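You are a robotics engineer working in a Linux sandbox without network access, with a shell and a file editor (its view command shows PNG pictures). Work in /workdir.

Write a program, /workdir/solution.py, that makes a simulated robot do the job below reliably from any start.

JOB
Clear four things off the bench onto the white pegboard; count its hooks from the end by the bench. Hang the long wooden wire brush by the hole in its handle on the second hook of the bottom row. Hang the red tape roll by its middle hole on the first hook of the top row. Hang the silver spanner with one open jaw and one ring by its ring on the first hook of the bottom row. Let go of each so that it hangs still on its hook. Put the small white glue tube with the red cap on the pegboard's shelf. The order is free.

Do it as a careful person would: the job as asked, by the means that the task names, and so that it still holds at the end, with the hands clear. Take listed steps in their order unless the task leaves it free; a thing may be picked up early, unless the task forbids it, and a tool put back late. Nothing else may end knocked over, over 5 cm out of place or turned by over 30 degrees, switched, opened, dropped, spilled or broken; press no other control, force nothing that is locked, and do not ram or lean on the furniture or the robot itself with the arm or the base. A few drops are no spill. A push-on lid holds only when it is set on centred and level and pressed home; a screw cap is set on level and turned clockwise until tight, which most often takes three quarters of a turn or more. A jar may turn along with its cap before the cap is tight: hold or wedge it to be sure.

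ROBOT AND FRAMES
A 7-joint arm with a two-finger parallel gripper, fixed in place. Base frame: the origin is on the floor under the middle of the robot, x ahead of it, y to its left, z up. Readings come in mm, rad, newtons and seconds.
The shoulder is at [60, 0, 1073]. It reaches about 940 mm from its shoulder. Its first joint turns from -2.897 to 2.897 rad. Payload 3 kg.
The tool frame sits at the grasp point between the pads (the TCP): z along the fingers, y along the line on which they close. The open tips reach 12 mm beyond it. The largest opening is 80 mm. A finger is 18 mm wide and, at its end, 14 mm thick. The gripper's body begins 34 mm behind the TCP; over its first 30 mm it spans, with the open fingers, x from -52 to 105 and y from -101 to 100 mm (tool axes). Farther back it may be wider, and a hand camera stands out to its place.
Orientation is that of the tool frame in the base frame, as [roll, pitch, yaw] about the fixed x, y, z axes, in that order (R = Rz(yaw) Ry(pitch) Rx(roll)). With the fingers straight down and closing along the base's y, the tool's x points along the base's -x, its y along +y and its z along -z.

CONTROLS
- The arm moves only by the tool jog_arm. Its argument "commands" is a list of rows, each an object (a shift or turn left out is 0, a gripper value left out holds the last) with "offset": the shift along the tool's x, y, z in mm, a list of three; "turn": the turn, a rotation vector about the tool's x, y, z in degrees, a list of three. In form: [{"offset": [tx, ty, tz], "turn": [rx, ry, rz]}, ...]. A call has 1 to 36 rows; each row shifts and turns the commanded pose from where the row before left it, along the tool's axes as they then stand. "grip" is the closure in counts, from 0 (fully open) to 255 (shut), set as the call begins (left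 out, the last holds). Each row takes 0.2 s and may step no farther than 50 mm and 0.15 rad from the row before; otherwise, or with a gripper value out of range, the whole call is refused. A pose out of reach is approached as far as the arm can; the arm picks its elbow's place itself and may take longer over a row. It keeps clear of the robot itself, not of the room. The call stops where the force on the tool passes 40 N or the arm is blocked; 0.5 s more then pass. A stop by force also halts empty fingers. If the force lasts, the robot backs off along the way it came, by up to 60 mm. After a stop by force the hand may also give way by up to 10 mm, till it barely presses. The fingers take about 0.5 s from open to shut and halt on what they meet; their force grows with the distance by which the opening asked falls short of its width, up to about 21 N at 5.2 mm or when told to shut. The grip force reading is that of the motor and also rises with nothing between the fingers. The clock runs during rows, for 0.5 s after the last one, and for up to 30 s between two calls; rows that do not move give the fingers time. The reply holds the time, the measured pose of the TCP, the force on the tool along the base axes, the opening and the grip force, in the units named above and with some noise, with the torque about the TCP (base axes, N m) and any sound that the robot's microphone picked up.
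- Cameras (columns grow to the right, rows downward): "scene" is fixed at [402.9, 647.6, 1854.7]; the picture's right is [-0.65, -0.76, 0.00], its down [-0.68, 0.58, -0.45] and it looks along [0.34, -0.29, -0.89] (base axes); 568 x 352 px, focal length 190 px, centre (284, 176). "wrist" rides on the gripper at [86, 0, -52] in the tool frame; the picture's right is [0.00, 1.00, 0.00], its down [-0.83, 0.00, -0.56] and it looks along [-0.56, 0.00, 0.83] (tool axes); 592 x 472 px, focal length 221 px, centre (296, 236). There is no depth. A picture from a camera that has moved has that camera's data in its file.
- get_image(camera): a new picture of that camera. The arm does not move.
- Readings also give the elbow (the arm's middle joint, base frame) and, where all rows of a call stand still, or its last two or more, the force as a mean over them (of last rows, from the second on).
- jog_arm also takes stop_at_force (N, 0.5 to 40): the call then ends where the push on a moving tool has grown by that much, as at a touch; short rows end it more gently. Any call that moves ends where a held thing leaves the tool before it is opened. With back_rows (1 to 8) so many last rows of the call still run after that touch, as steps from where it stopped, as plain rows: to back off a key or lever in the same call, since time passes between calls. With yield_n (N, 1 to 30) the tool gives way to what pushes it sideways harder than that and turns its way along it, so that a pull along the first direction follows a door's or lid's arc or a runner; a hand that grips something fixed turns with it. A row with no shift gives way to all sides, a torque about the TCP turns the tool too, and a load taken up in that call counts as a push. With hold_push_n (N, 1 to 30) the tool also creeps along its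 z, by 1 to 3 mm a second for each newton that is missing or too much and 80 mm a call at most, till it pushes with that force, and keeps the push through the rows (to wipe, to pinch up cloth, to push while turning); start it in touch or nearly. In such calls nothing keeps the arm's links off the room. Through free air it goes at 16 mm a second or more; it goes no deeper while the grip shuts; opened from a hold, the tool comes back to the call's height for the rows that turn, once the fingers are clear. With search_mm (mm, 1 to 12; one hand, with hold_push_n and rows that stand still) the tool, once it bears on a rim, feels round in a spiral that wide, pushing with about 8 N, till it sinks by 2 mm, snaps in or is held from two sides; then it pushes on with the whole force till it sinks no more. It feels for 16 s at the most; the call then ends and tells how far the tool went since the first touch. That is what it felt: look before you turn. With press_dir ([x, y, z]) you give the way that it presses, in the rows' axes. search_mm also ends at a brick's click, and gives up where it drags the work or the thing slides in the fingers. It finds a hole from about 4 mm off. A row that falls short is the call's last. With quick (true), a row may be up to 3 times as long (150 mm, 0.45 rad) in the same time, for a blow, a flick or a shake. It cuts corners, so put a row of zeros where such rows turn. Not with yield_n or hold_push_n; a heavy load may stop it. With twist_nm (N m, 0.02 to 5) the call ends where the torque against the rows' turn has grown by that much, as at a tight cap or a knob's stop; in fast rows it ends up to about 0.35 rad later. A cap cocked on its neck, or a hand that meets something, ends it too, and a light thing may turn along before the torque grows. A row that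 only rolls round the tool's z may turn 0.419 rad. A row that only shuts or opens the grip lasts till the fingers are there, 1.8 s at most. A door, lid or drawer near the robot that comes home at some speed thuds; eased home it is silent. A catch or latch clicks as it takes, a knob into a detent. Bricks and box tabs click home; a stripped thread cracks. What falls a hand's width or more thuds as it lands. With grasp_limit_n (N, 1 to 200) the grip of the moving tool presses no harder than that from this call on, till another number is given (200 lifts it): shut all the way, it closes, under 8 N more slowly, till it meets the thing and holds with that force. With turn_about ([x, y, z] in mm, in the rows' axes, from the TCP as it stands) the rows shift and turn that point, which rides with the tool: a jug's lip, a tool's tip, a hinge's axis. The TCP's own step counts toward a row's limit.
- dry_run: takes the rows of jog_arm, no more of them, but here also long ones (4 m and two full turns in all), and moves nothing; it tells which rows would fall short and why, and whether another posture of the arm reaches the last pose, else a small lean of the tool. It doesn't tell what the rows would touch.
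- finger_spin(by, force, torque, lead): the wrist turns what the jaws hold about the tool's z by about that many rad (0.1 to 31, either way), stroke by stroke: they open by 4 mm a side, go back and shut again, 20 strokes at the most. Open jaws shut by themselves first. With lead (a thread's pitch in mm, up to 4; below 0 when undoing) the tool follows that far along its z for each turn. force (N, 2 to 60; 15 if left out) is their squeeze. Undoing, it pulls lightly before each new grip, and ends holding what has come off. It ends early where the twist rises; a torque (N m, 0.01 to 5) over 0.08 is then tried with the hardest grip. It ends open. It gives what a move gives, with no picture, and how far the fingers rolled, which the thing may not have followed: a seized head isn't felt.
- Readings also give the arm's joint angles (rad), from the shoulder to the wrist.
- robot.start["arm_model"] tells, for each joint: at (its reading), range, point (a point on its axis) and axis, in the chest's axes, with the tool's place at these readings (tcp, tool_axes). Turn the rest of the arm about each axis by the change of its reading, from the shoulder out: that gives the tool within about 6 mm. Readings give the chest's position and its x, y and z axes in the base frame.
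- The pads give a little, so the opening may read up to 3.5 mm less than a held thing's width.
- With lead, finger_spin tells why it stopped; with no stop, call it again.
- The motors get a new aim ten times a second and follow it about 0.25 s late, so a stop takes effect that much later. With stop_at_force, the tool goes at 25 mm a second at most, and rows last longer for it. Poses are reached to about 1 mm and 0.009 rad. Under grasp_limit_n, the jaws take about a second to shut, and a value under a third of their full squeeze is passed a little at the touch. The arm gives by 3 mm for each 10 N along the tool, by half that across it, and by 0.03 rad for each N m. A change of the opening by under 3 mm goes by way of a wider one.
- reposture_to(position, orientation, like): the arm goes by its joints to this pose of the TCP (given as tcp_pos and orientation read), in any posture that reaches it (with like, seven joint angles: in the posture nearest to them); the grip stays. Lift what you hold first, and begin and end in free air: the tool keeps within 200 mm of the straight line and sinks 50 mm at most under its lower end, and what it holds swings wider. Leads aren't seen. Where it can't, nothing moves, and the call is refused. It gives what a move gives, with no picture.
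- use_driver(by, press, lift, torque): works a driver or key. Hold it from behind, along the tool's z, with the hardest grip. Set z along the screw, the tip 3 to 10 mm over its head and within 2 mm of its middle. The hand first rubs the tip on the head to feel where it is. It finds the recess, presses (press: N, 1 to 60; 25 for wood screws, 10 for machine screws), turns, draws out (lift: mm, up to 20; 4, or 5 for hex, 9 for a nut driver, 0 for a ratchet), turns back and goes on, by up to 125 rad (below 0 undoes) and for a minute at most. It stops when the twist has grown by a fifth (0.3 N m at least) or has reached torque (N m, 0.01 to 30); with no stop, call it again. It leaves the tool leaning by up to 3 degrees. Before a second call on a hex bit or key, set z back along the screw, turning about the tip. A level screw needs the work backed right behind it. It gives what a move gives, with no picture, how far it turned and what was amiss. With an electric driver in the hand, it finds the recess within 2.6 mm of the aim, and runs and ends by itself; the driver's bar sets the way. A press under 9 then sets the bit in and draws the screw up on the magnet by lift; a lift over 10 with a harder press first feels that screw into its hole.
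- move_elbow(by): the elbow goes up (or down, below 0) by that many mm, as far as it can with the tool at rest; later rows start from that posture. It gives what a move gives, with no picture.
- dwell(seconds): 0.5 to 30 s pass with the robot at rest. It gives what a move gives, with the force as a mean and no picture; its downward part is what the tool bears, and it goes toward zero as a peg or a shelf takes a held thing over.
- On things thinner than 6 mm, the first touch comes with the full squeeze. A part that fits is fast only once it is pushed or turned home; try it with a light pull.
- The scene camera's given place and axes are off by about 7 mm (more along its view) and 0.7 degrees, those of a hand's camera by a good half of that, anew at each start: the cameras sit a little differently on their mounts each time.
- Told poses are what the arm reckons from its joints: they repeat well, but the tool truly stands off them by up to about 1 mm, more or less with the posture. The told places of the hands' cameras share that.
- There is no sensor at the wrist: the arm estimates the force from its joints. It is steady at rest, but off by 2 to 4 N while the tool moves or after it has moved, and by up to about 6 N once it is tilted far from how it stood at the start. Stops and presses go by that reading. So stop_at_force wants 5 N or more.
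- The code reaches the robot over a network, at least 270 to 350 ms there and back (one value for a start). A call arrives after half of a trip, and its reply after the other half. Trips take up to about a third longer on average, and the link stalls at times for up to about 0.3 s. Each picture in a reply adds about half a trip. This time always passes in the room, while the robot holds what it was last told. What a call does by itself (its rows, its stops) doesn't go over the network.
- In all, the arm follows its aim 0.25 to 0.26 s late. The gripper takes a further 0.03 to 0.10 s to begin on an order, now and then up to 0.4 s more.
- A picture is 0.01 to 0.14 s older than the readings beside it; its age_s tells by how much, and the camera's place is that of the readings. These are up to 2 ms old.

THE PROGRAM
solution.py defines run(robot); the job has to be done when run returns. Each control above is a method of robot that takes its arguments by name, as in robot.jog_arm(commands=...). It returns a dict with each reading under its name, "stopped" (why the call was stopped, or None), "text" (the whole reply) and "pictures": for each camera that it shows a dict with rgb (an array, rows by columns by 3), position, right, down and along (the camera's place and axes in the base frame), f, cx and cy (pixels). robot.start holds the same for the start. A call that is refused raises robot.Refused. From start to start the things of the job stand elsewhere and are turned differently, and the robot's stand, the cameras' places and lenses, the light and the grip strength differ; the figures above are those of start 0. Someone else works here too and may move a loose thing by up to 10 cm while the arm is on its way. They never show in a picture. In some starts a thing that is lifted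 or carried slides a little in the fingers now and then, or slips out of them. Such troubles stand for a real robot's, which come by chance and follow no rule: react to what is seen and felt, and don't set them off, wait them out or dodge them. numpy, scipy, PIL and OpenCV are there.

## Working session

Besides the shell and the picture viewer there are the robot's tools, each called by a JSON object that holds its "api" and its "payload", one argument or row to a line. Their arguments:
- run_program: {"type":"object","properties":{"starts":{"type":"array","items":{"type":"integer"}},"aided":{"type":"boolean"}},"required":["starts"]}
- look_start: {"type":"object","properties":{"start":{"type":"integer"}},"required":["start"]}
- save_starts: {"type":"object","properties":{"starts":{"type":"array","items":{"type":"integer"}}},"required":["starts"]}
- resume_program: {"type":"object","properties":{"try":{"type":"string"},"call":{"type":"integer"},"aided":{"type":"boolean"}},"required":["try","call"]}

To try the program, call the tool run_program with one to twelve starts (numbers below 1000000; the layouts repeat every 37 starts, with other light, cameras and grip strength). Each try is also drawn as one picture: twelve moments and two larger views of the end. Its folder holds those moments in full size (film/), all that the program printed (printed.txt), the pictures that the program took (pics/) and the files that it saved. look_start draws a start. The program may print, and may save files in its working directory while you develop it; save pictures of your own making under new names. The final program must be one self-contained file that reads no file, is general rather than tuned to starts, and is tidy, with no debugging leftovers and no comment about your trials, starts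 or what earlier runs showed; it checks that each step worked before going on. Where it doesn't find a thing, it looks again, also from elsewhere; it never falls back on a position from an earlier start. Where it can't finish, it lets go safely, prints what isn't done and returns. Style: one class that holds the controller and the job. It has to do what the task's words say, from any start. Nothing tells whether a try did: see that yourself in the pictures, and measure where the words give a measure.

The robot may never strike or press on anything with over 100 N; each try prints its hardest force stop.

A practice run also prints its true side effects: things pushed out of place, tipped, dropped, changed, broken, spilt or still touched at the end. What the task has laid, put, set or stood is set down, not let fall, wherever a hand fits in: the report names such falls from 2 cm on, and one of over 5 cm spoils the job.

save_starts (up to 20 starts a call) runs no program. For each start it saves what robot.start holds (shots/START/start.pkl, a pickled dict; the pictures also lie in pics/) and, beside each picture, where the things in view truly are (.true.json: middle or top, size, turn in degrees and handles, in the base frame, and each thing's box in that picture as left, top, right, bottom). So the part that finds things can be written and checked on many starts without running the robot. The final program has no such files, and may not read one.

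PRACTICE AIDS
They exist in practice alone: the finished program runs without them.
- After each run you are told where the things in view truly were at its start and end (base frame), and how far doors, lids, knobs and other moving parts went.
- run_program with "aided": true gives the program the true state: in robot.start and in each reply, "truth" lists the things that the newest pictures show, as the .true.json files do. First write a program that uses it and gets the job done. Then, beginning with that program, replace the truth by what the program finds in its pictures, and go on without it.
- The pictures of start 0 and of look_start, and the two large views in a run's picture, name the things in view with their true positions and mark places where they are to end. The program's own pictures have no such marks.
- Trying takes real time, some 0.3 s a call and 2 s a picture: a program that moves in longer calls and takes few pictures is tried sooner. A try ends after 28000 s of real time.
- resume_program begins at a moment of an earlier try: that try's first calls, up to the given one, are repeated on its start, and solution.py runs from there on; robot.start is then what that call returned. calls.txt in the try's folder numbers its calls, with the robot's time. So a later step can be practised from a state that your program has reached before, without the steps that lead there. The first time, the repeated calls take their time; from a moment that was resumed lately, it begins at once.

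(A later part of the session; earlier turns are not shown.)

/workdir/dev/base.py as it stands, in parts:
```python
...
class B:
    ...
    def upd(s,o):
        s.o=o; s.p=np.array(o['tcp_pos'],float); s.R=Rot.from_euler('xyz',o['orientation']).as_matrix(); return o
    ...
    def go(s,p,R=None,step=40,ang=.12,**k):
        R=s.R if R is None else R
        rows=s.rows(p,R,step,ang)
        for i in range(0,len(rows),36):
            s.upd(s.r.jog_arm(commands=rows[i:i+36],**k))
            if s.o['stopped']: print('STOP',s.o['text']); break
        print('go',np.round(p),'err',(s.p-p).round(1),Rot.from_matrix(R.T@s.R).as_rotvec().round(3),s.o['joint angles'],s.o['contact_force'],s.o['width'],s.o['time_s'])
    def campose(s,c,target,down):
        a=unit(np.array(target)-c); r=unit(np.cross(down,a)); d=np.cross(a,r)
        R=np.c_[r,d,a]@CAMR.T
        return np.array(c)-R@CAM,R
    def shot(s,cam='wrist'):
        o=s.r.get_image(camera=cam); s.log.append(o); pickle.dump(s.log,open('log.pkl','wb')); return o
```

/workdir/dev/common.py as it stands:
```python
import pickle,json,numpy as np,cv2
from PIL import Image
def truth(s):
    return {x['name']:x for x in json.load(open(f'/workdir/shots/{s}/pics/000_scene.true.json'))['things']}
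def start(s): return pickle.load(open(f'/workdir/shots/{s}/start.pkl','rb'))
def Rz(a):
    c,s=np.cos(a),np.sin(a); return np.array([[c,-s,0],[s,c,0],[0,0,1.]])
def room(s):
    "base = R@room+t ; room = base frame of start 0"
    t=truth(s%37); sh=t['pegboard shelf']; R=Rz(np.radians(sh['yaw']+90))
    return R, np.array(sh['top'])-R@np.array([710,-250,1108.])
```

View /workdir/v/a.png

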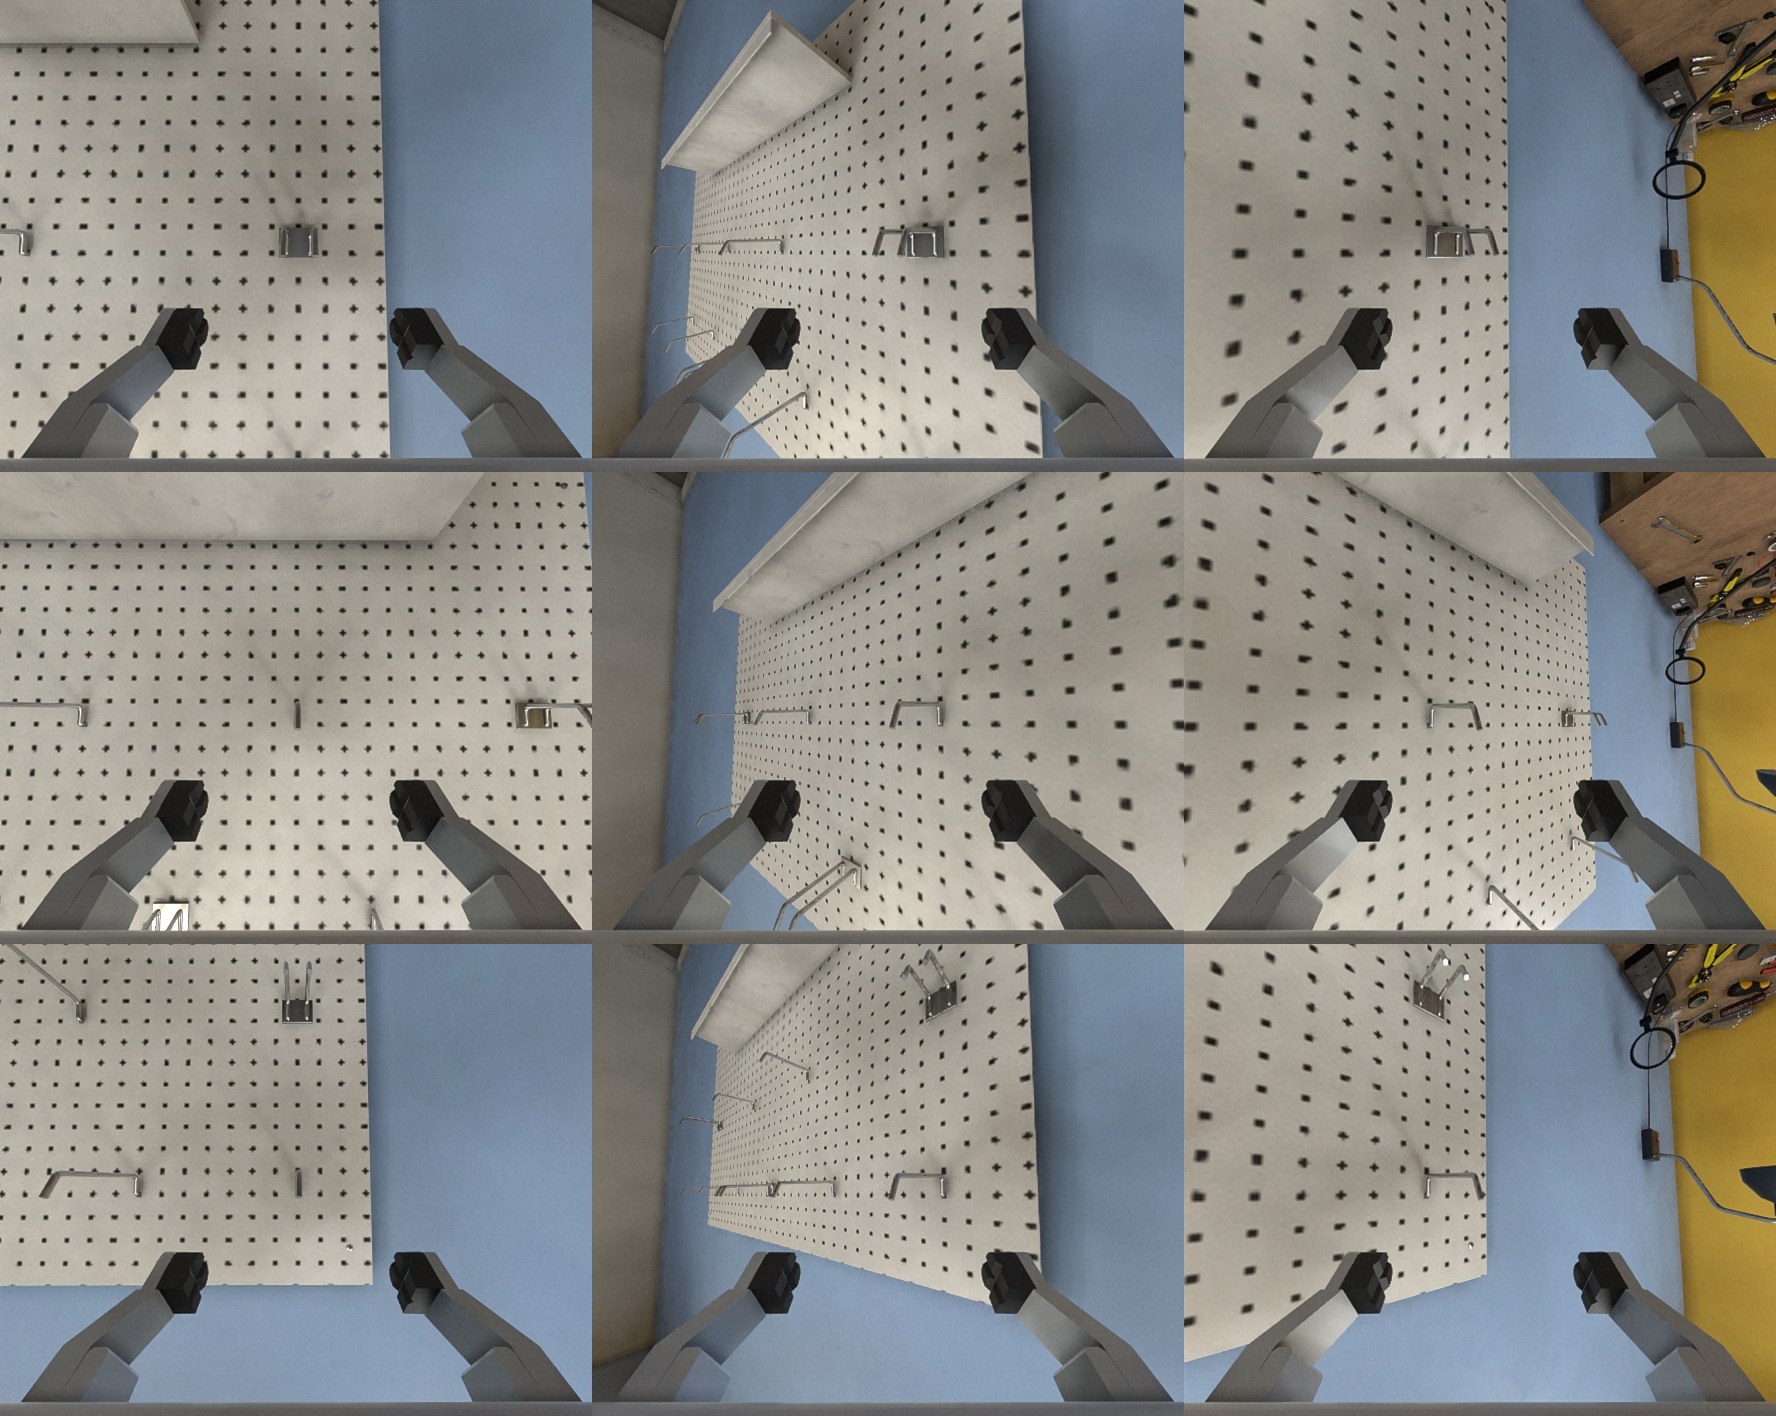

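View /workdir/v/b.png

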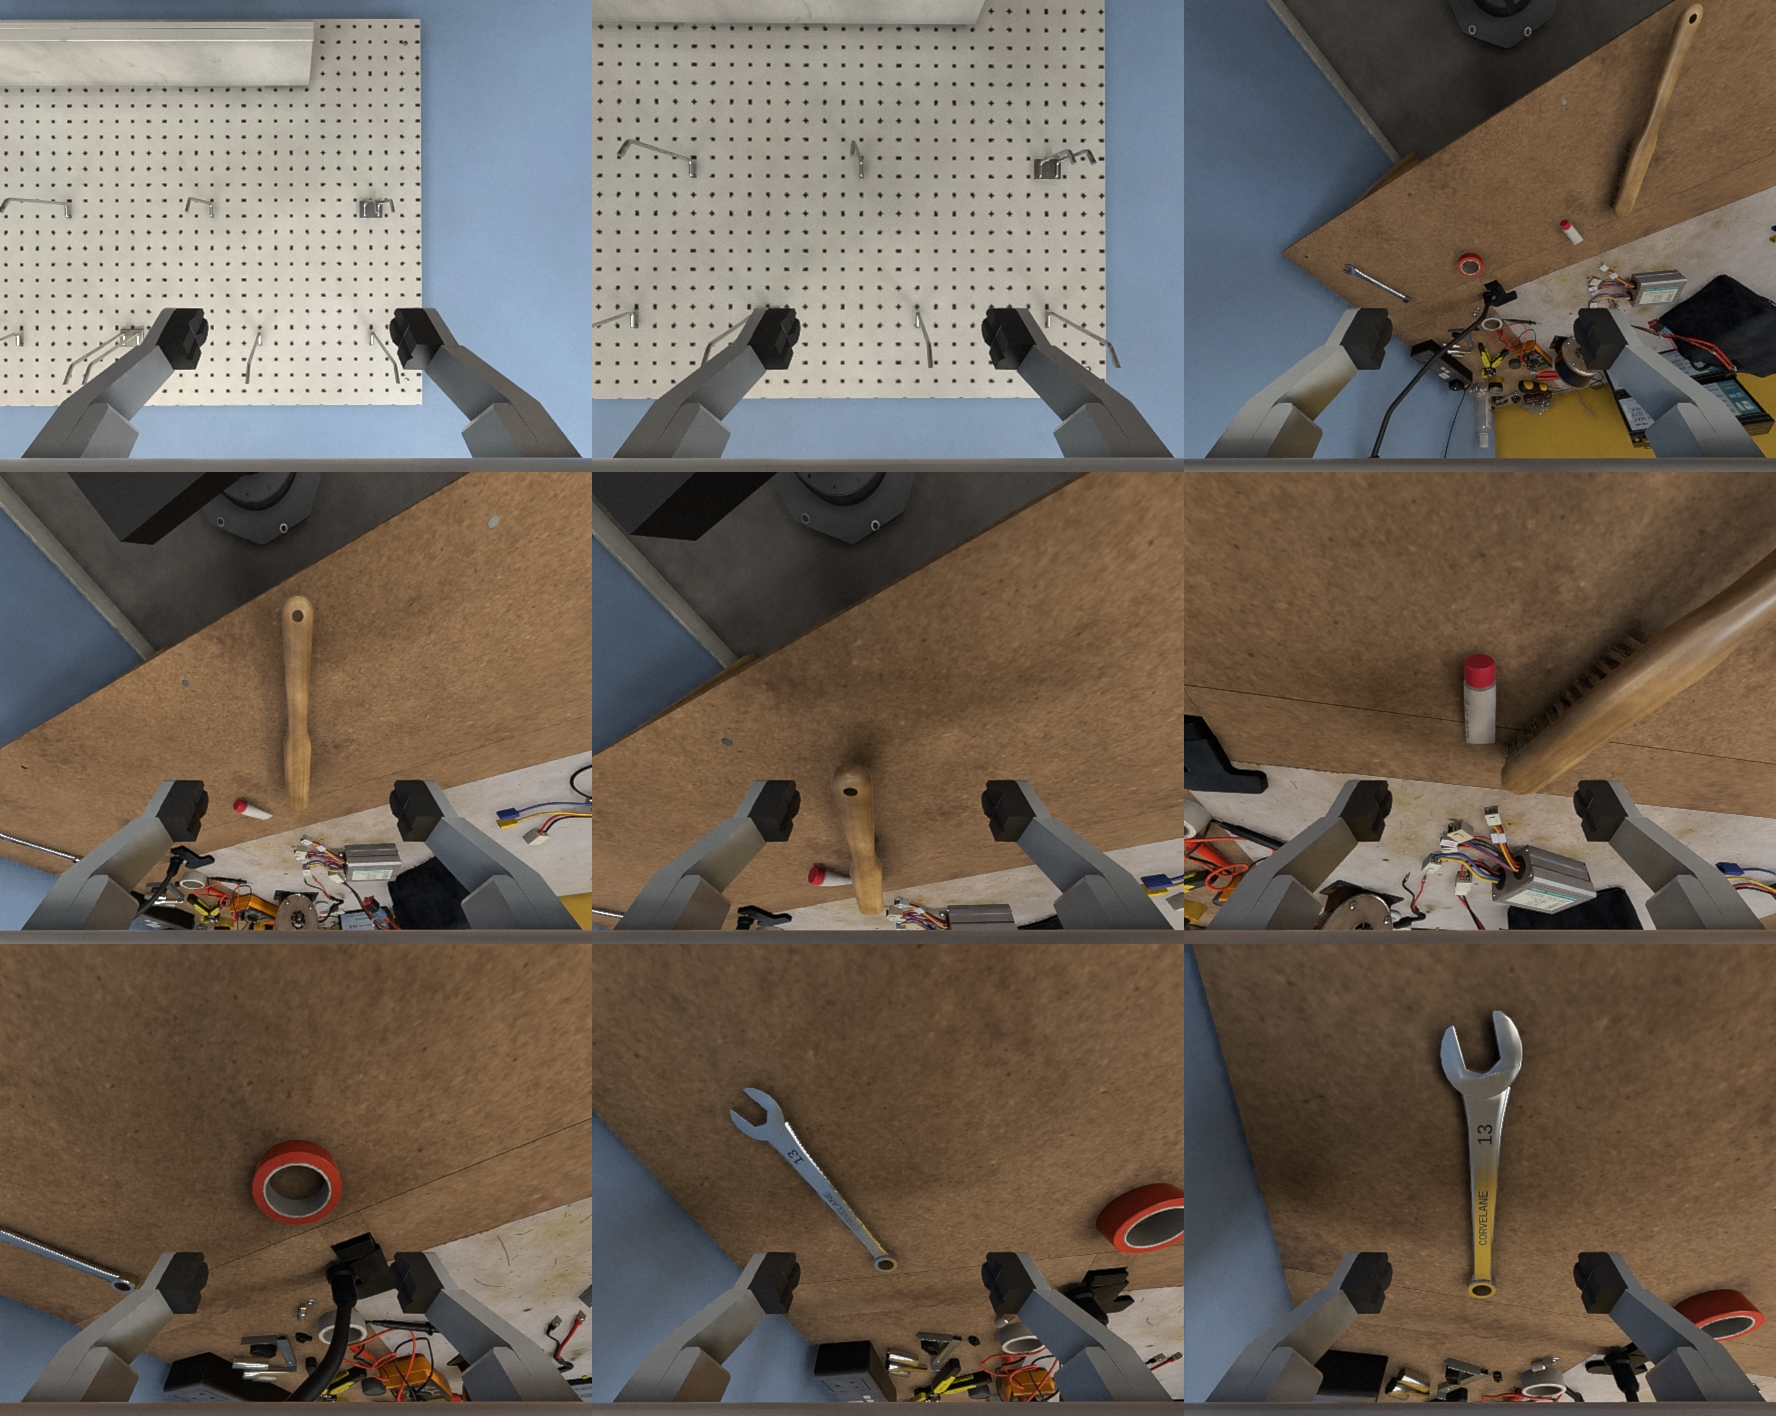

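```bash
cd /workdir; python3 -c "
import sys;sys.path.insert(0,'dev')
from common import *
from base import *
ims=[]
for s in range(12):
    d=start(s);w=d['pictures']['wrist'];R=Rot.from_euler('xyz',d['orientation']).as_matrix()
    C=np.c_[w['right'],w['down'],w['along']]
    g=w['rgb'].max(2)
    m=(g[290:380,140:230]<60);m2=(g[290:380,370:460]<60)
    m=cv2.morphologyEx(m.astype('u1'),cv2.MORPH_OPEN,np.ones((9,9)))
    print(s,(R.T@(w['position']-d['tcp_pos'])).round(1),np.degrees(Rot.from_matrix(CAMR.T@R.T@C).as_rotvec()).round(2),np.argwhere(m).mean(0).round(1), np.round(np.array(d['arm_model']['tcp'])+d['chest position']-d['tcp_pos'],1))
    ims.append(cv2.resize(w['rgb'],None,fx=.7,fy=.7,interpolation=cv2.INTER_AREA))
Image.fromarray(np.vstack([np.hstack(ims[i*4:i*4+4]) for i in range(3)])).save('v/a.png')
"
```

```text
0 [ 86.5   1.3 -52.4] [ 0.   -0.06  0.05] [47.6 43.6] [0.  0.3 0.3]
1 [ 87.9  -0.5 -52.5] [ 0.03  0.04 -0.08] [40.8 48.4] [ 0.  -0.1  0.2]
2 [ 87.2  -0.7 -52.1] [-0.01  0.01  0.  ] [51.  54.9] [-0.1 -0.1 -0.1]
3 [ 85.3   1.2 -52.4] [ 0.03 -0.08 -0.04] [42.9 61.3] [ 0.2 -0.1  0.4]
4 [ 87.3  -0.5 -52.3] [0.07 0.01 0.03] [18.  61.5] [0.1 0.3 0.1]
5 [ 86.2   1.1 -52.1] [ 0.02  0.05 -0.03] [52.7 28.2] [ 0.1  0.  -0.2]
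6 [ 87.1   1.2 -52.3] [-0.01 -0.    0.1 ] [41.7 57.4] [0.1 0.4 0.2]
7 [ 85.7   0.8 -52.2] [-0.01 -0.06 -0.04] [26.8 53.3] [ 0.3 -0.2  0.1]
8 [ 85.3   1.  -52.5] [0.06 0.05 0.04] [39.2 57.5] [-0.2  0.   0.2]
9 [ 87.4   0.9 -52.2] [0.09 0.1  0.02] [34.1 56.6] [-0.1 -0.1  0. ]
10 [ 85.4  -0.4 -52.1] [-0.02  0.03 -0.05] [49.3 50.5] [0.  0.1 0. ]
11 [ 87.5   0.4 -52.1] [ 0.01 -0.01 -0.06] [25.3 63.3] [-0.2  0.  -0.1]
```

View /workdir/v/a.png

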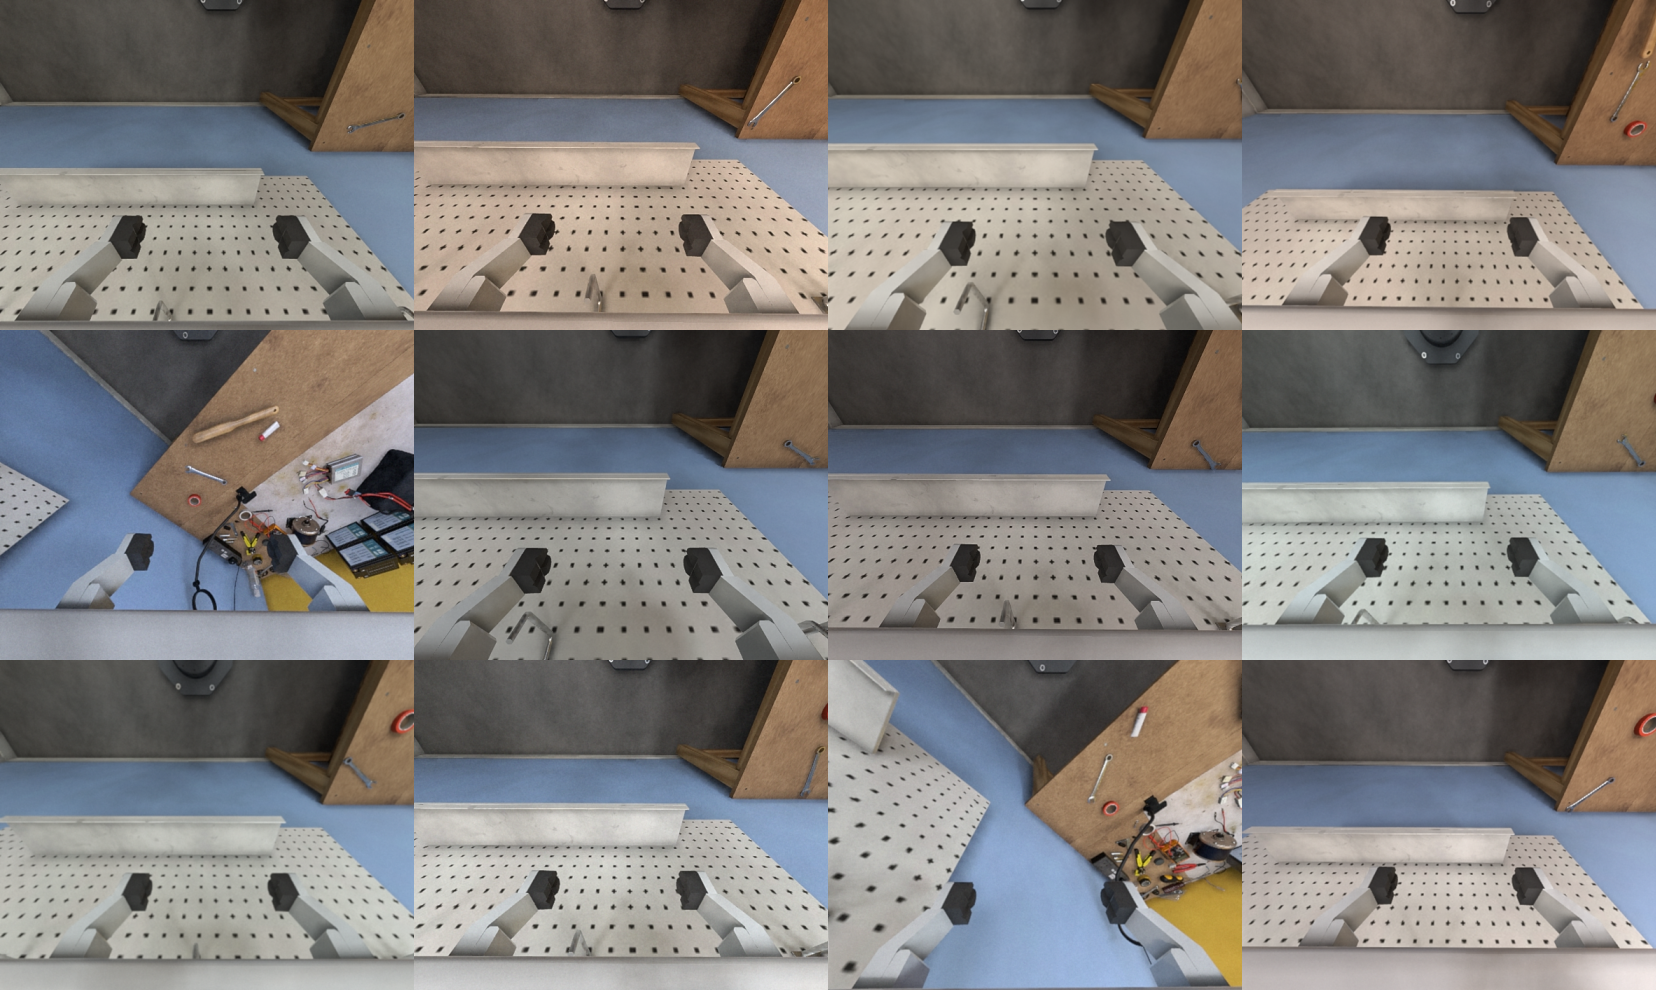

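```bash
cd /workdir; cat > dev/lat.py <<'E'
import numpy as np, cv2
from scipy.spatial import cKDTree
from scipy.optimize import least_squares
from scipy.spatial.transform import Rotation as Rot
from scipy import ndimage as ndi
PITCH=25.4
def dots(rgb):
    g=cv2.GaussianBlur(rgb.astype(np.float32).mean(2),(0,0),.7)
    bg=cv2.morphologyEx(g,cv2.MORPH_CLOSE,np.ones((19,19)))
    bg=cv2.GaussianBlur(bg,(0,0),2)
    dark=np.clip(1-g/bg,0,1)
    n,lab,st,_=cv2.connectedComponentsWithStats((dark>.25).astype('u1'))
    idx=np.arange(1,n)
    c=np.array(ndi.center_of_mass(np.clip(dark-.2,0,1),lab,idx))[:,::-1]
    w,h,a=st[1:,2],st[1:,3],st[1:,4]
    ok=(a>=2)&(np.maximum(w,h)<20)&(a>.35*w*h)&(np.maximum(w,h)<3.5*np.minimum(w,h)+1)&(ndi.mean(bg,lab,idx)>80)
    ok&=(st[1:,0]>0)&(st[1:,1]>0)&(st[1:,0]+w<rgb.shape[1])&(st[1:,1]+h<rgb.shape[0])
    return c[ok]
def grow(xy,seed,d,px):
    q=(xy-xy[seed])/d
    for rad in (1.5,2.5,4,6,9,14,22,50,50):
        ij=np.round(q); ok=(np.abs(q-ij).max(1)<(.2 if rad<9 else .13))&(np.linalg.norm(ij,axis=1)<=rad)
        if ok.sum()<7: return None
        H,_=cv2.findHomography(px[ok],ij[ok])
        q=cv2.perspectiveTransform(px[None],H)[0]
    return px[ok],ij[ok]
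def lattice(pic):
    px=dots(pic['rgb']); C=np.c_[pic['right'],pic['down'],pic['along']]
    rays=np.c_[(px-[pic['cx'],pic['cy']])/pic['f'],np.ones(len(px))]@C.T
    y0=np.arctan2(C[1,2],C[0,2]);best=(0,)
    for yaw in y0+np.radians(np.arange(-70,71,4)):
        r=rays@Rot.from_euler('z',yaw).as_matrix(); k=r[:,0]>.3
        if k.sum()<20: continue
        xy=r[k,1:]/r[k,:1]; T=cKDTree(xy); d=np.median(T.query(xy,3)[0][:,2])
        off=np.array([(a,b) for a in(-1,0,1) for b in (-1,0,1)])*d
        e=T.query(xy[:,None]+off)[0].max(1)/d
        sc=np.clip(.2-e,0,1).sum()
        if sc>best[0]: best=(sc,xy,e.argmin(),d,px[k])
    return grow(*best[1:])
E
cat > dev/t1.py <<'E'
import sys;sys.path.insert(0,'/workdir/dev')
from common import *
from lat import *
L=pickle.load(open('runs/004_start0/log.pkl','rb'))[:11]
V=[]
for o in L:
    p=o['pictures']['wrist'];px,ij=lattice(p)
    C=Rot.from_matrix(np.c_[p['right'],p['down'],p['along']]).as_matrix()
    r=np.c_[(px-[296,236])/221,np.ones(len(px))]@C.T
    w=p['position']+r*((755-p['position'][0])/r[:,:1])
    k=np.argsort(np.linalg.norm(w-p['position'],axis=1))[:30]
    o_=np.median((w[k,1:]-[118,1312])/25.4-ij[k],0)
    print(len(px),o_.round(2)); ij=ij+np.round(o_)
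    V.append((p['position'],C,px,ij)); print(ij.min(0),ij.max(0))
def res(x,full=False):
    out=[]
    for i,(c,C,px,ij) in enumerate(V):
        P=np.c_[np.zeros(len(ij)),ij*x[10:12]]@Rz(x[3]).T+x[:3]
        q=(P-c-C@x[4:7]-x[16+6*i:19+6*i])@(C@Rot.from_rotvec(x[7:10]+x[19+6*i:22+6*i]).as_matrix())
        n=q[:,:2]/q[:,2:]; n=n*(1+x[13]*(n**2).sum(1,keepdims=True))
        out.append((n*x[12]+x[14:16]-px).ravel())
    if full: return out
    e=x[16:].reshape(-1,6)
    return np.concatenate(out+[(e[:,:3]/.5*.5).ravel(),(e[:,3:]/.001*.5).ravel()])
x0=np.r_[755,118,1312,0,np.zeros(6),25.4,25.4,221,0,296,236,np.zeros(6*len(V))]
r=least_squares(res,x0,loss='soft_l1',x_scale='jac')
np.set_printoptions(suppress=True,precision=4,linewidth=150)
print(r.x[:16]);print(r.x[16:].reshape(-1,6));print([round(float(np.std(a)),2) for a in res(r.x,True)])
E
python3 dev/t1.py
```

```text
508 [-5.96 -0.78]
[-23. -12.] [ 3. 11.]
499 [-12.95   4.21]
[-24.  -9.] [ 3. 11.]
212 [-2.93 -0.78]
[-11.  -9.] [3. 7.]
299 [-4.77 -3.78]
[-22. -12.] [ 3. 11.]
125 [-0.09  4.22]
[ -5. -18.] [19.  8.]
370 [-12.94   0.22]
[-23. -11.] [3. 8.]
333 [-9.77 -2.77]
[-31. -14.] [-4. 11.]
319 [-14.09  -4.78]
[-16. -14.] [ 3. 11.]
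234 [-1.94  6.24]
[-13.  -3.] [ 3. 12.]
296 [-0.78  2.23]
[-24.  -8.] [ 3. 11.]
119 [-0.1  10.21]
[-6. -5.] [ 3. 11.]
[ 759.6059  119.3881 1320.4099   -0.0004   -1.2712    3.5697    6.471     0.0039    0.0028    0.       25.4012   25.4022  221.0165   -0.0003
  295.7611  235.604 ]
[[-0.0696  0.2079 -0.0415  0.0001 -0.0003 -0.    ]
 [ 0.0517  0.1715  0.1732  0.0002 -0.0003  0.0002]
 [-0.2149 -0.181   0.0939  0.0003  0.0007 -0.    ]
 [ 0.0005 -0.1137  0.0571  0.0003 -0.     -0.0005]
 [ 0.0701 -0.1416 -0.2125 -0.0003  0.001   0.0001]
 [ 0.1039  0.0592 -0.0361  0.0001 -0.0004  0.0005]
 [-0.0515 -0.115   0.0076  0.0008 -0.0002 -0.0001]
 [ 0.1221 -0.0544 -0.1344 -0.0008  0.0002  0.0003]
 [-0.0372  0.1999  0.0794  0.     -0.     -0.0001]
 [ 0.0562 -0.0182 -0.0662  0.0001  0.     -0.0004]
 [-0.0345 -0.0097  0.077  -0.0008 -0.0006 -0.    ]]
[0.21, 0.23, 0.34, 0.27, 0.43, 0.33, 0.32, 0.31, 0.31, 0.25, 0.4]
```

```bash
cd /workdir; cat dev/base.py > solution.py; cat >> solution.py <<'E'
def run(robot):
    b=B(robot)
    R0=b.R
    b.go([450,0,1350],R0)
    def sh():
        b.upd(robot.dwell(seconds=.5)); o=b.shot(); o['p']=b.p; o['R']=b.R; o['q']=b.o['joint angles']
    def v(c,t,d=(0,0,1)):
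        b.go(*b.campose(np.array(c,float),t,d)); sh()
    v([400,0,1350],[755,0,1350])
    v([430,0,1400],[755,0,1400],(0,1,0.2))
    v([430,0,1450],[755,0,1300],(0,.1,-1))
    for h in ([715,118,1305],[690,-136,1305],[680,118,1510]):
        h=np.array(h)
        for a,e,d in ((0,10,130),(0,45,90),(35,10,90),(-35,10,90),(0,10,130)):
            a=np.radians(a);e=np.radians(e)
            c=h+d*np.array([-np.cos(a*1.4)*np.cos(e),np.sin(a*1.4)*np.cos(e),np.sin(e)])
            v(c,c+[np.cos(a*.5),-np.sin(a*.5),-.75],(0,0,-1))
    v([430,0,1450],[755,0,1300],(0,.1,-1))
    p=b.p.copy();R=b.R.copy()
    for d in ([0,0,0],[0,0,0],[.5,0,0],[.5,0,0],[0,.5,0],[0,.5,0],[0,-.5,0],[0,0,.5],[0,0,.5],[1,1,1],[-1,-1,-1],[3,0,0],[-3,0,0],[0,0,0]):
        b.upd(robot.jog_arm(commands=[dict(offset=d)])); print(d,(R.T@(b.p-p)).round(2),Rot.from_matrix(R.T@b.R).as_rotvec().round(4),b.o['contact_force'],b.o['time_s'],list(b.o['pictures']))
    v([430,0,1400],[755,0,1400],(0,1,0.2))
    v([400,0,1350],[755,0,1350])
    b.go([400,100,1300],R0)
    def over(p,yaw,z):
        R=Rot.from_euler('z',yaw,degrees=True).as_matrix()@R0
        b.go([p[0],p[1],max(z,930)],R); b.go([p[0],p[1],z],R); sh()
    over([450,350],70,1200);over([300,400],30,1150);over([600,350],90,1100);over([150,400],90,1100)
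    def T(n): return [t for t in b.log[-1]['truth'] if t['name']==n][0]
    over([43,384],63,980);over([43,384],63,900)
    c=np.array(T('wire brush')['centre'][:2]); d=np.array([np.cos(1.1),np.sin(1.1)])
    over(c+d*80,63,960); over(c-d*50,63,880); over(c-d*90,0,880);over(c+d*70,150,880)
    c=np.array(T('glue tube')['centre'][:2]);over(c+[-10,50],100,880);over(c,190,880)
    c=np.array(T('insulating tape roll')['centre'][:2]);over(c,60,870)
    c=np.array(T('spanner')['centre'][:2]);over(c,18,850);over(c,-72,850);over(c+[15,-45],-72,900)
    b.shot('scene')
E
```

```text
(no output)
```

{"api": "run_program", "payload": {
  "starts": [0],
  "aided": true
}}

```text
start 0: the program ran to its end; ended at 191 s after 144 calls; force stops 0; side effects: none; picture: runs/005_start0/film.png
truly, at the start (base frame, mm): wire brush middle [77.0, 452.0, 840.0], turned 63.0 degrees; bottom second pegboard hook top [709.0, -136.0, 1303.0], turned -90.0 degrees; insulating tape roll middle [438.0, 548.0, 829.0], turned -101.0 degrees; top left pegboard hook top [703.0, 118.0, 1507.0], turned -90.0 degrees; spanner middle [662.0, 496.0, 824.0], turned -72.0 degrees; bottom left pegboard hook top [726.0, 118.0, 1302.0], turned -90.0 degrees; glue tube middle [220.0, 580.0, 826.0], turned -80.0 degrees; pegboard shelf top [710.0, -250.0, 1108.0], turned -90.0 degrees
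truly, at the end (base frame, mm): wire brush middle [77.0, 452.0, 840.0], turned 63.0 degrees; bottom second pegboard hook top [709.0, -136.0, 1303.0], turned -90.0 degrees; insulating tape roll middle [438.0, 548.0, 829.0], turned -101.0 degrees; top left pegboard hook top [703.0, 118.0, 1507.0], turned -90.0 degrees; spanner middle [662.0, 496.0, 824.0], turned -72.0 degrees; bottom left pegboard hook top [726.0, 118.0, 1302.0], turned -90.0 degrees; glue tube middle [220.0, 580.0, 826.0], turned -80.0 degrees; pegboard shelf top [710.0, -250.0, 1108.0], turned -90.0 degrees; steel bracket middle [613.0, 783.0, 827.0], turned -112.0 degrees; deep socket middle [654.0, 792.0, 827.0], turned -43.0 degrees; magnifier lens middle [700.0, 699.0, 1149.0], turned to 0.0 degrees (shut 0.0, open 55.0); double-sided tape roll middle [494.0, 753.0, 828.0], turned 0.0 degrees; socket extension bar middle [652.0, 834.0, 827.0], turned -44.0 degrees; extension socket block middle [728.0, 862.0, 838.0], turned 0.0 degrees; red test probe middle [500.0, 830.0, 826.0], turned 3.0 degrees; black test probe middle [419.0, 798.0, 826.0], turned -126.0 degrees
truly, parts that move: magnifier lens turns from 0 (shut) to 55 (open) degrees: 0 at the start, 0 to 0 on the way, 0 at the end
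0.006] [2.33, -0.236, -0.778, 2.679, -0.278, 0.648, 0.695] [-0.4, 1.2, 1.1] 79.9 138.0
go [ 54. 407. 880.] err [ 1.  -0.6 -0.5] [-0.002  0.002  0.006] [2.388, -0.051, -0.82, 2.705, -0.079, 0.473, 0.543] [-1.4, -0.4, 0.3] 79.9 139.2
go [ 36. 372. 930.] err [-0.6  0.6 -0.3] [ 0.005  0.004 -0.001] [2.185, -0.323, -0.599, 2.78, -0.293, 0.656, 1.843] [-0.8, 0.5, 1.2] 79.9 143.7
go [ 36. 372. 880.] err [0.2 0.2 0.3] [-0.002 -0.002 -0.005] [2.218, -0.148, -0.628, 2.81, -0.204, 0.459, 1.773] [-0.5, 0.0, 1.9] 79.9 144.9
go [109. 514. 930.] err [ 0.  -0.1 -0.3] [-0.002  0.005 -0.001] [2.197, 0.155, -0.717, 2.321, 0.15, 0.71, -1.25] [-1.7, -0.4, 1.1] 79.9 151.8
go [109. 514. 880.] err [0.7 0.1 0.3] [ 0.006 -0.002  0.002] [2.175, 0.286, -0.679, 2.337, 0.316, 0.597, -1.365] [0.0, 0.1, 1.6] 79.9 153.0
go [210. 630. 930.] err [-0.5  0.7 -1.4] [-0.007  0.005  0.002] [2.016, 0.613, -0.78, 1.784, 0.52, 0.969, -0.724] [-0.9, -0.3, 0.7] 79.9 157.2
go [210. 630. 880.] err [-0.3 -0.1  0.5] [ 0.001 -0.003 -0.002] [1.991, 0.686, -0.737, 1.806, 0.586, 0.876, -0.768] [0.1, 0.0, 0.2] 79.9 158.3
go [220. 580. 930.] err [-0.1  0.  -0.1] [ 0.001  0.007 -0.005] [1.84, 0.386, -0.565, 2.007, 0.274, 0.817, -2.201] [-0.1, 0.9, 0.7] 79.9 163.7
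go [220. 580. 880.] err [ 0.5  0.4 -0.7] [-0.004  0.    -0.001] [1.784, 0.478, -0.501, 2.011, 0.333, 0.737, -2.238] [-1.0, -1.1, 0.7] 79.9 164.8
go [438. 548. 930.] err [ 0.1 -0.7 -1.8] [-0.004  0.003  0.007] [1.724, 0.747, -0.925, 1.696, 0.679, 1.054, -0.468] [-0.7, 0.1, 0.9] 79.9 171.2
go [438. 548. 870.] err [ 0.7 -0.1  0.5] [-0.002 -0.004 -0.006] [1.686, 0.831, -0.859, 1.707, 0.75, 0.962, -0.518] [0.3, -0.1, 1.3] 79.9 172.4
go [662. 496. 930.] err [ 0.2 -1.  -0.9] [0.003 0.    0.   ] [1.126, 1.129, -0.901, 0.955, 0.806, 1.358, 0.101] [0.4, -1.5, -1.0] 79.9 176.4
go [662. 496. 850.] err [-0.1  1.   0.9] [ 0.001 -0.003 -0.002] [1.114, 1.215, -0.833, 0.979, 0.822, 1.23, 0.089] [0.6, 0.3, 1.3] 79.9 177.6
go [662. 496. 930.] err [0.5 0.1 0.7] [0.001 0.005 0.008] [1.159, 1.187, -1.028, 0.935, 0.941, 1.408, 1.649] [-0.7, 0.5, -0.1] 79.9 182.9
go [662. 496. 850.] err [ 0.1 -0.5  0.6] [-0.    -0.003 -0.004] [1.169, 1.29, -1.0, 0.967, 0.993, 1.297, 1.618] [-0.4, 0.2, 0.7] 79.9 184.3
go [677. 451. 930.] err [ 0.4  0.6 -0.3] [0.    0.    0.004] [1.182, 1.136, -1.042, 1.084, 0.929, 1.361, 1.546] [-0.4, 0.1, 0.9] 79.9 187.8
go [677. 451. 900.] err [-0.4  0.1  0.1] [0.    0.001 0.003] [1.196, 1.183, -1.054, 1.107, 0.977, 1.328, 1.525] [-0.6, 0.6, 1.4] 79.9 188.7
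```

```bash
cd /workdir; sed -n '3,5p;20,36p' runs/005_start0/printed.txt; python3 -c "
import sys;sys.path.insert(0,'dev')
from common import *
L=pickle.load(open('runs/005_start0/log.pkl','rb'))
ims=[o['pictures']['wrist']['rgb'] for o in L if 'wrist' in o['pictures']]
print(len(ims))
def sheet(ix,n): Image.fromarray(np.vstack([np.hstack([ims[k] for k in ix[i:i+3]]) for i in range(0,len(ix),3)])).save(n)
sheet([4,5,6,9,10,11,14,15,16],'v/a.png')
sheet([20,22,25,27,28,29,31,33,34],'v/b.png')
"
```

```text
go [ 521.   41. 1408.] err [ 0.8 -0.  -0.8] [ 0.002 -0.002  0.001] [-0.606, -0.88, 0.538, 2.375, -0.855, 0.361, -0.126] [-1.8, -0.3, -0.4] 79.9 9.0
go [ 496.    5. 1374.] err [-0.2 -0.2  0.3] [-0.004 -0.002 -0.004] [0.012, -0.801, -0.026, 2.398, -2.857, 0.195, -0.209] [-1.6, -1.2, -0.2] 79.9 14.5
go [ 635.  118. 1239.] err [-0.9 -0.1 -0.2] [-0.001  0.002 -0.003] [0.19, -0.278, 0.012, 2.248, -2.609, 0.407, -0.487] [-2.0, -0.6, 0.8] 79.9 18.2
go [ 496.    5. 1374.] err [-0.7  0.3  0.7] [-0.005 -0.    -0.004] [0.974, -1.192, -0.675, 2.573, -2.347, 0.695, -1.407] [-2.3, -0.4, 0.2] 79.9 73.1
[0, 0, 0] [0. 0. 0.] [0. 0. 0.] [-2.4, -0.4, 0.4] 75.8 []
[0, 0, 0] [0. 0. 0.] [0. 0. 0.] [-2.3, -0.4, 0.3] 76.8 []
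[0.5, 0, 0] [0. 0. 0.] [ 0.002 -0.    -0.   ] [-2.4, -0.5, 0.6] 77.8 []
[0.5, 0, 0] [ 0.97 -0.29  0.15] [0. 0. 0.] [-2.2, -0.2, 0.3] 78.8 []
[0, 0.5, 0] [ 0.97 -0.29  0.15] [0. 0. 0.] [-1.9, -0.4, 0.4] 79.8 []
[0, 0.5, 0] [1.04 1.28 0.65] [ 0.002 -0.    -0.   ] [-1.4, -1.1, -0.1] 80.8 []
[0, -0.5, 0] [1.03 1.18 0.64] [ 0.002 -0.    -0.   ] [-1.3, -1.0, 0.0] 81.8 []
[0, 0, 0.5] [0.85 0.06 1.06] [ 0.002 -0.    -0.   ] [-1.5, -1.7, 0.7] 82.7 []
[0, 0, 0.5] [0.88 0.16 0.97] [0. 0. 0.] [-1.4, -1.8, 0.6] 83.7 []
[1, 1, 1] [1.45 1.22 2.44] [0. 0. 0.] [-2.1, -1.4, 0.7] 84.7 []
[-1, -1, -1] [0.58 0.67 1.25] [ 0.      0.0002 -0.0003] [-2.5, -1.1, 0.7] 85.7 []
[3, 0, 0] [3.73 0.23 2.26] [0. 0. 0.] [-2.0, -1.3, -0.2] 86.7 []
[-3, 0, 0] [0.68 0.95 1.38] [ 0.      0.0002 -0.0003] [-1.9, -1.8, 0.6] 87.7 []
[0, 0, 0] [0.77 0.85 1.39] [0. 0. 0.] [-2.2, -1.5, 0.3] 88.6 []
go [ 521.   41. 1408.] err [-0.6  0.3 -0.3] [-0.004 -0.005  0.003] [1.464, -0.965, -0.585, 2.332, -1.939, 1.646, 0.07] [-1.7, -0.5, -1.1] 79.9 92.5
go [ 491.    0. 1392.] err [0.  0.7 0.8] [ 0.002 -0.004  0.004] [1.623, -1.41, -0.543, 2.255, -1.504, 1.581, 0.852] [-1.3, -0.4, 1.9] 79.9 97.4
37
```

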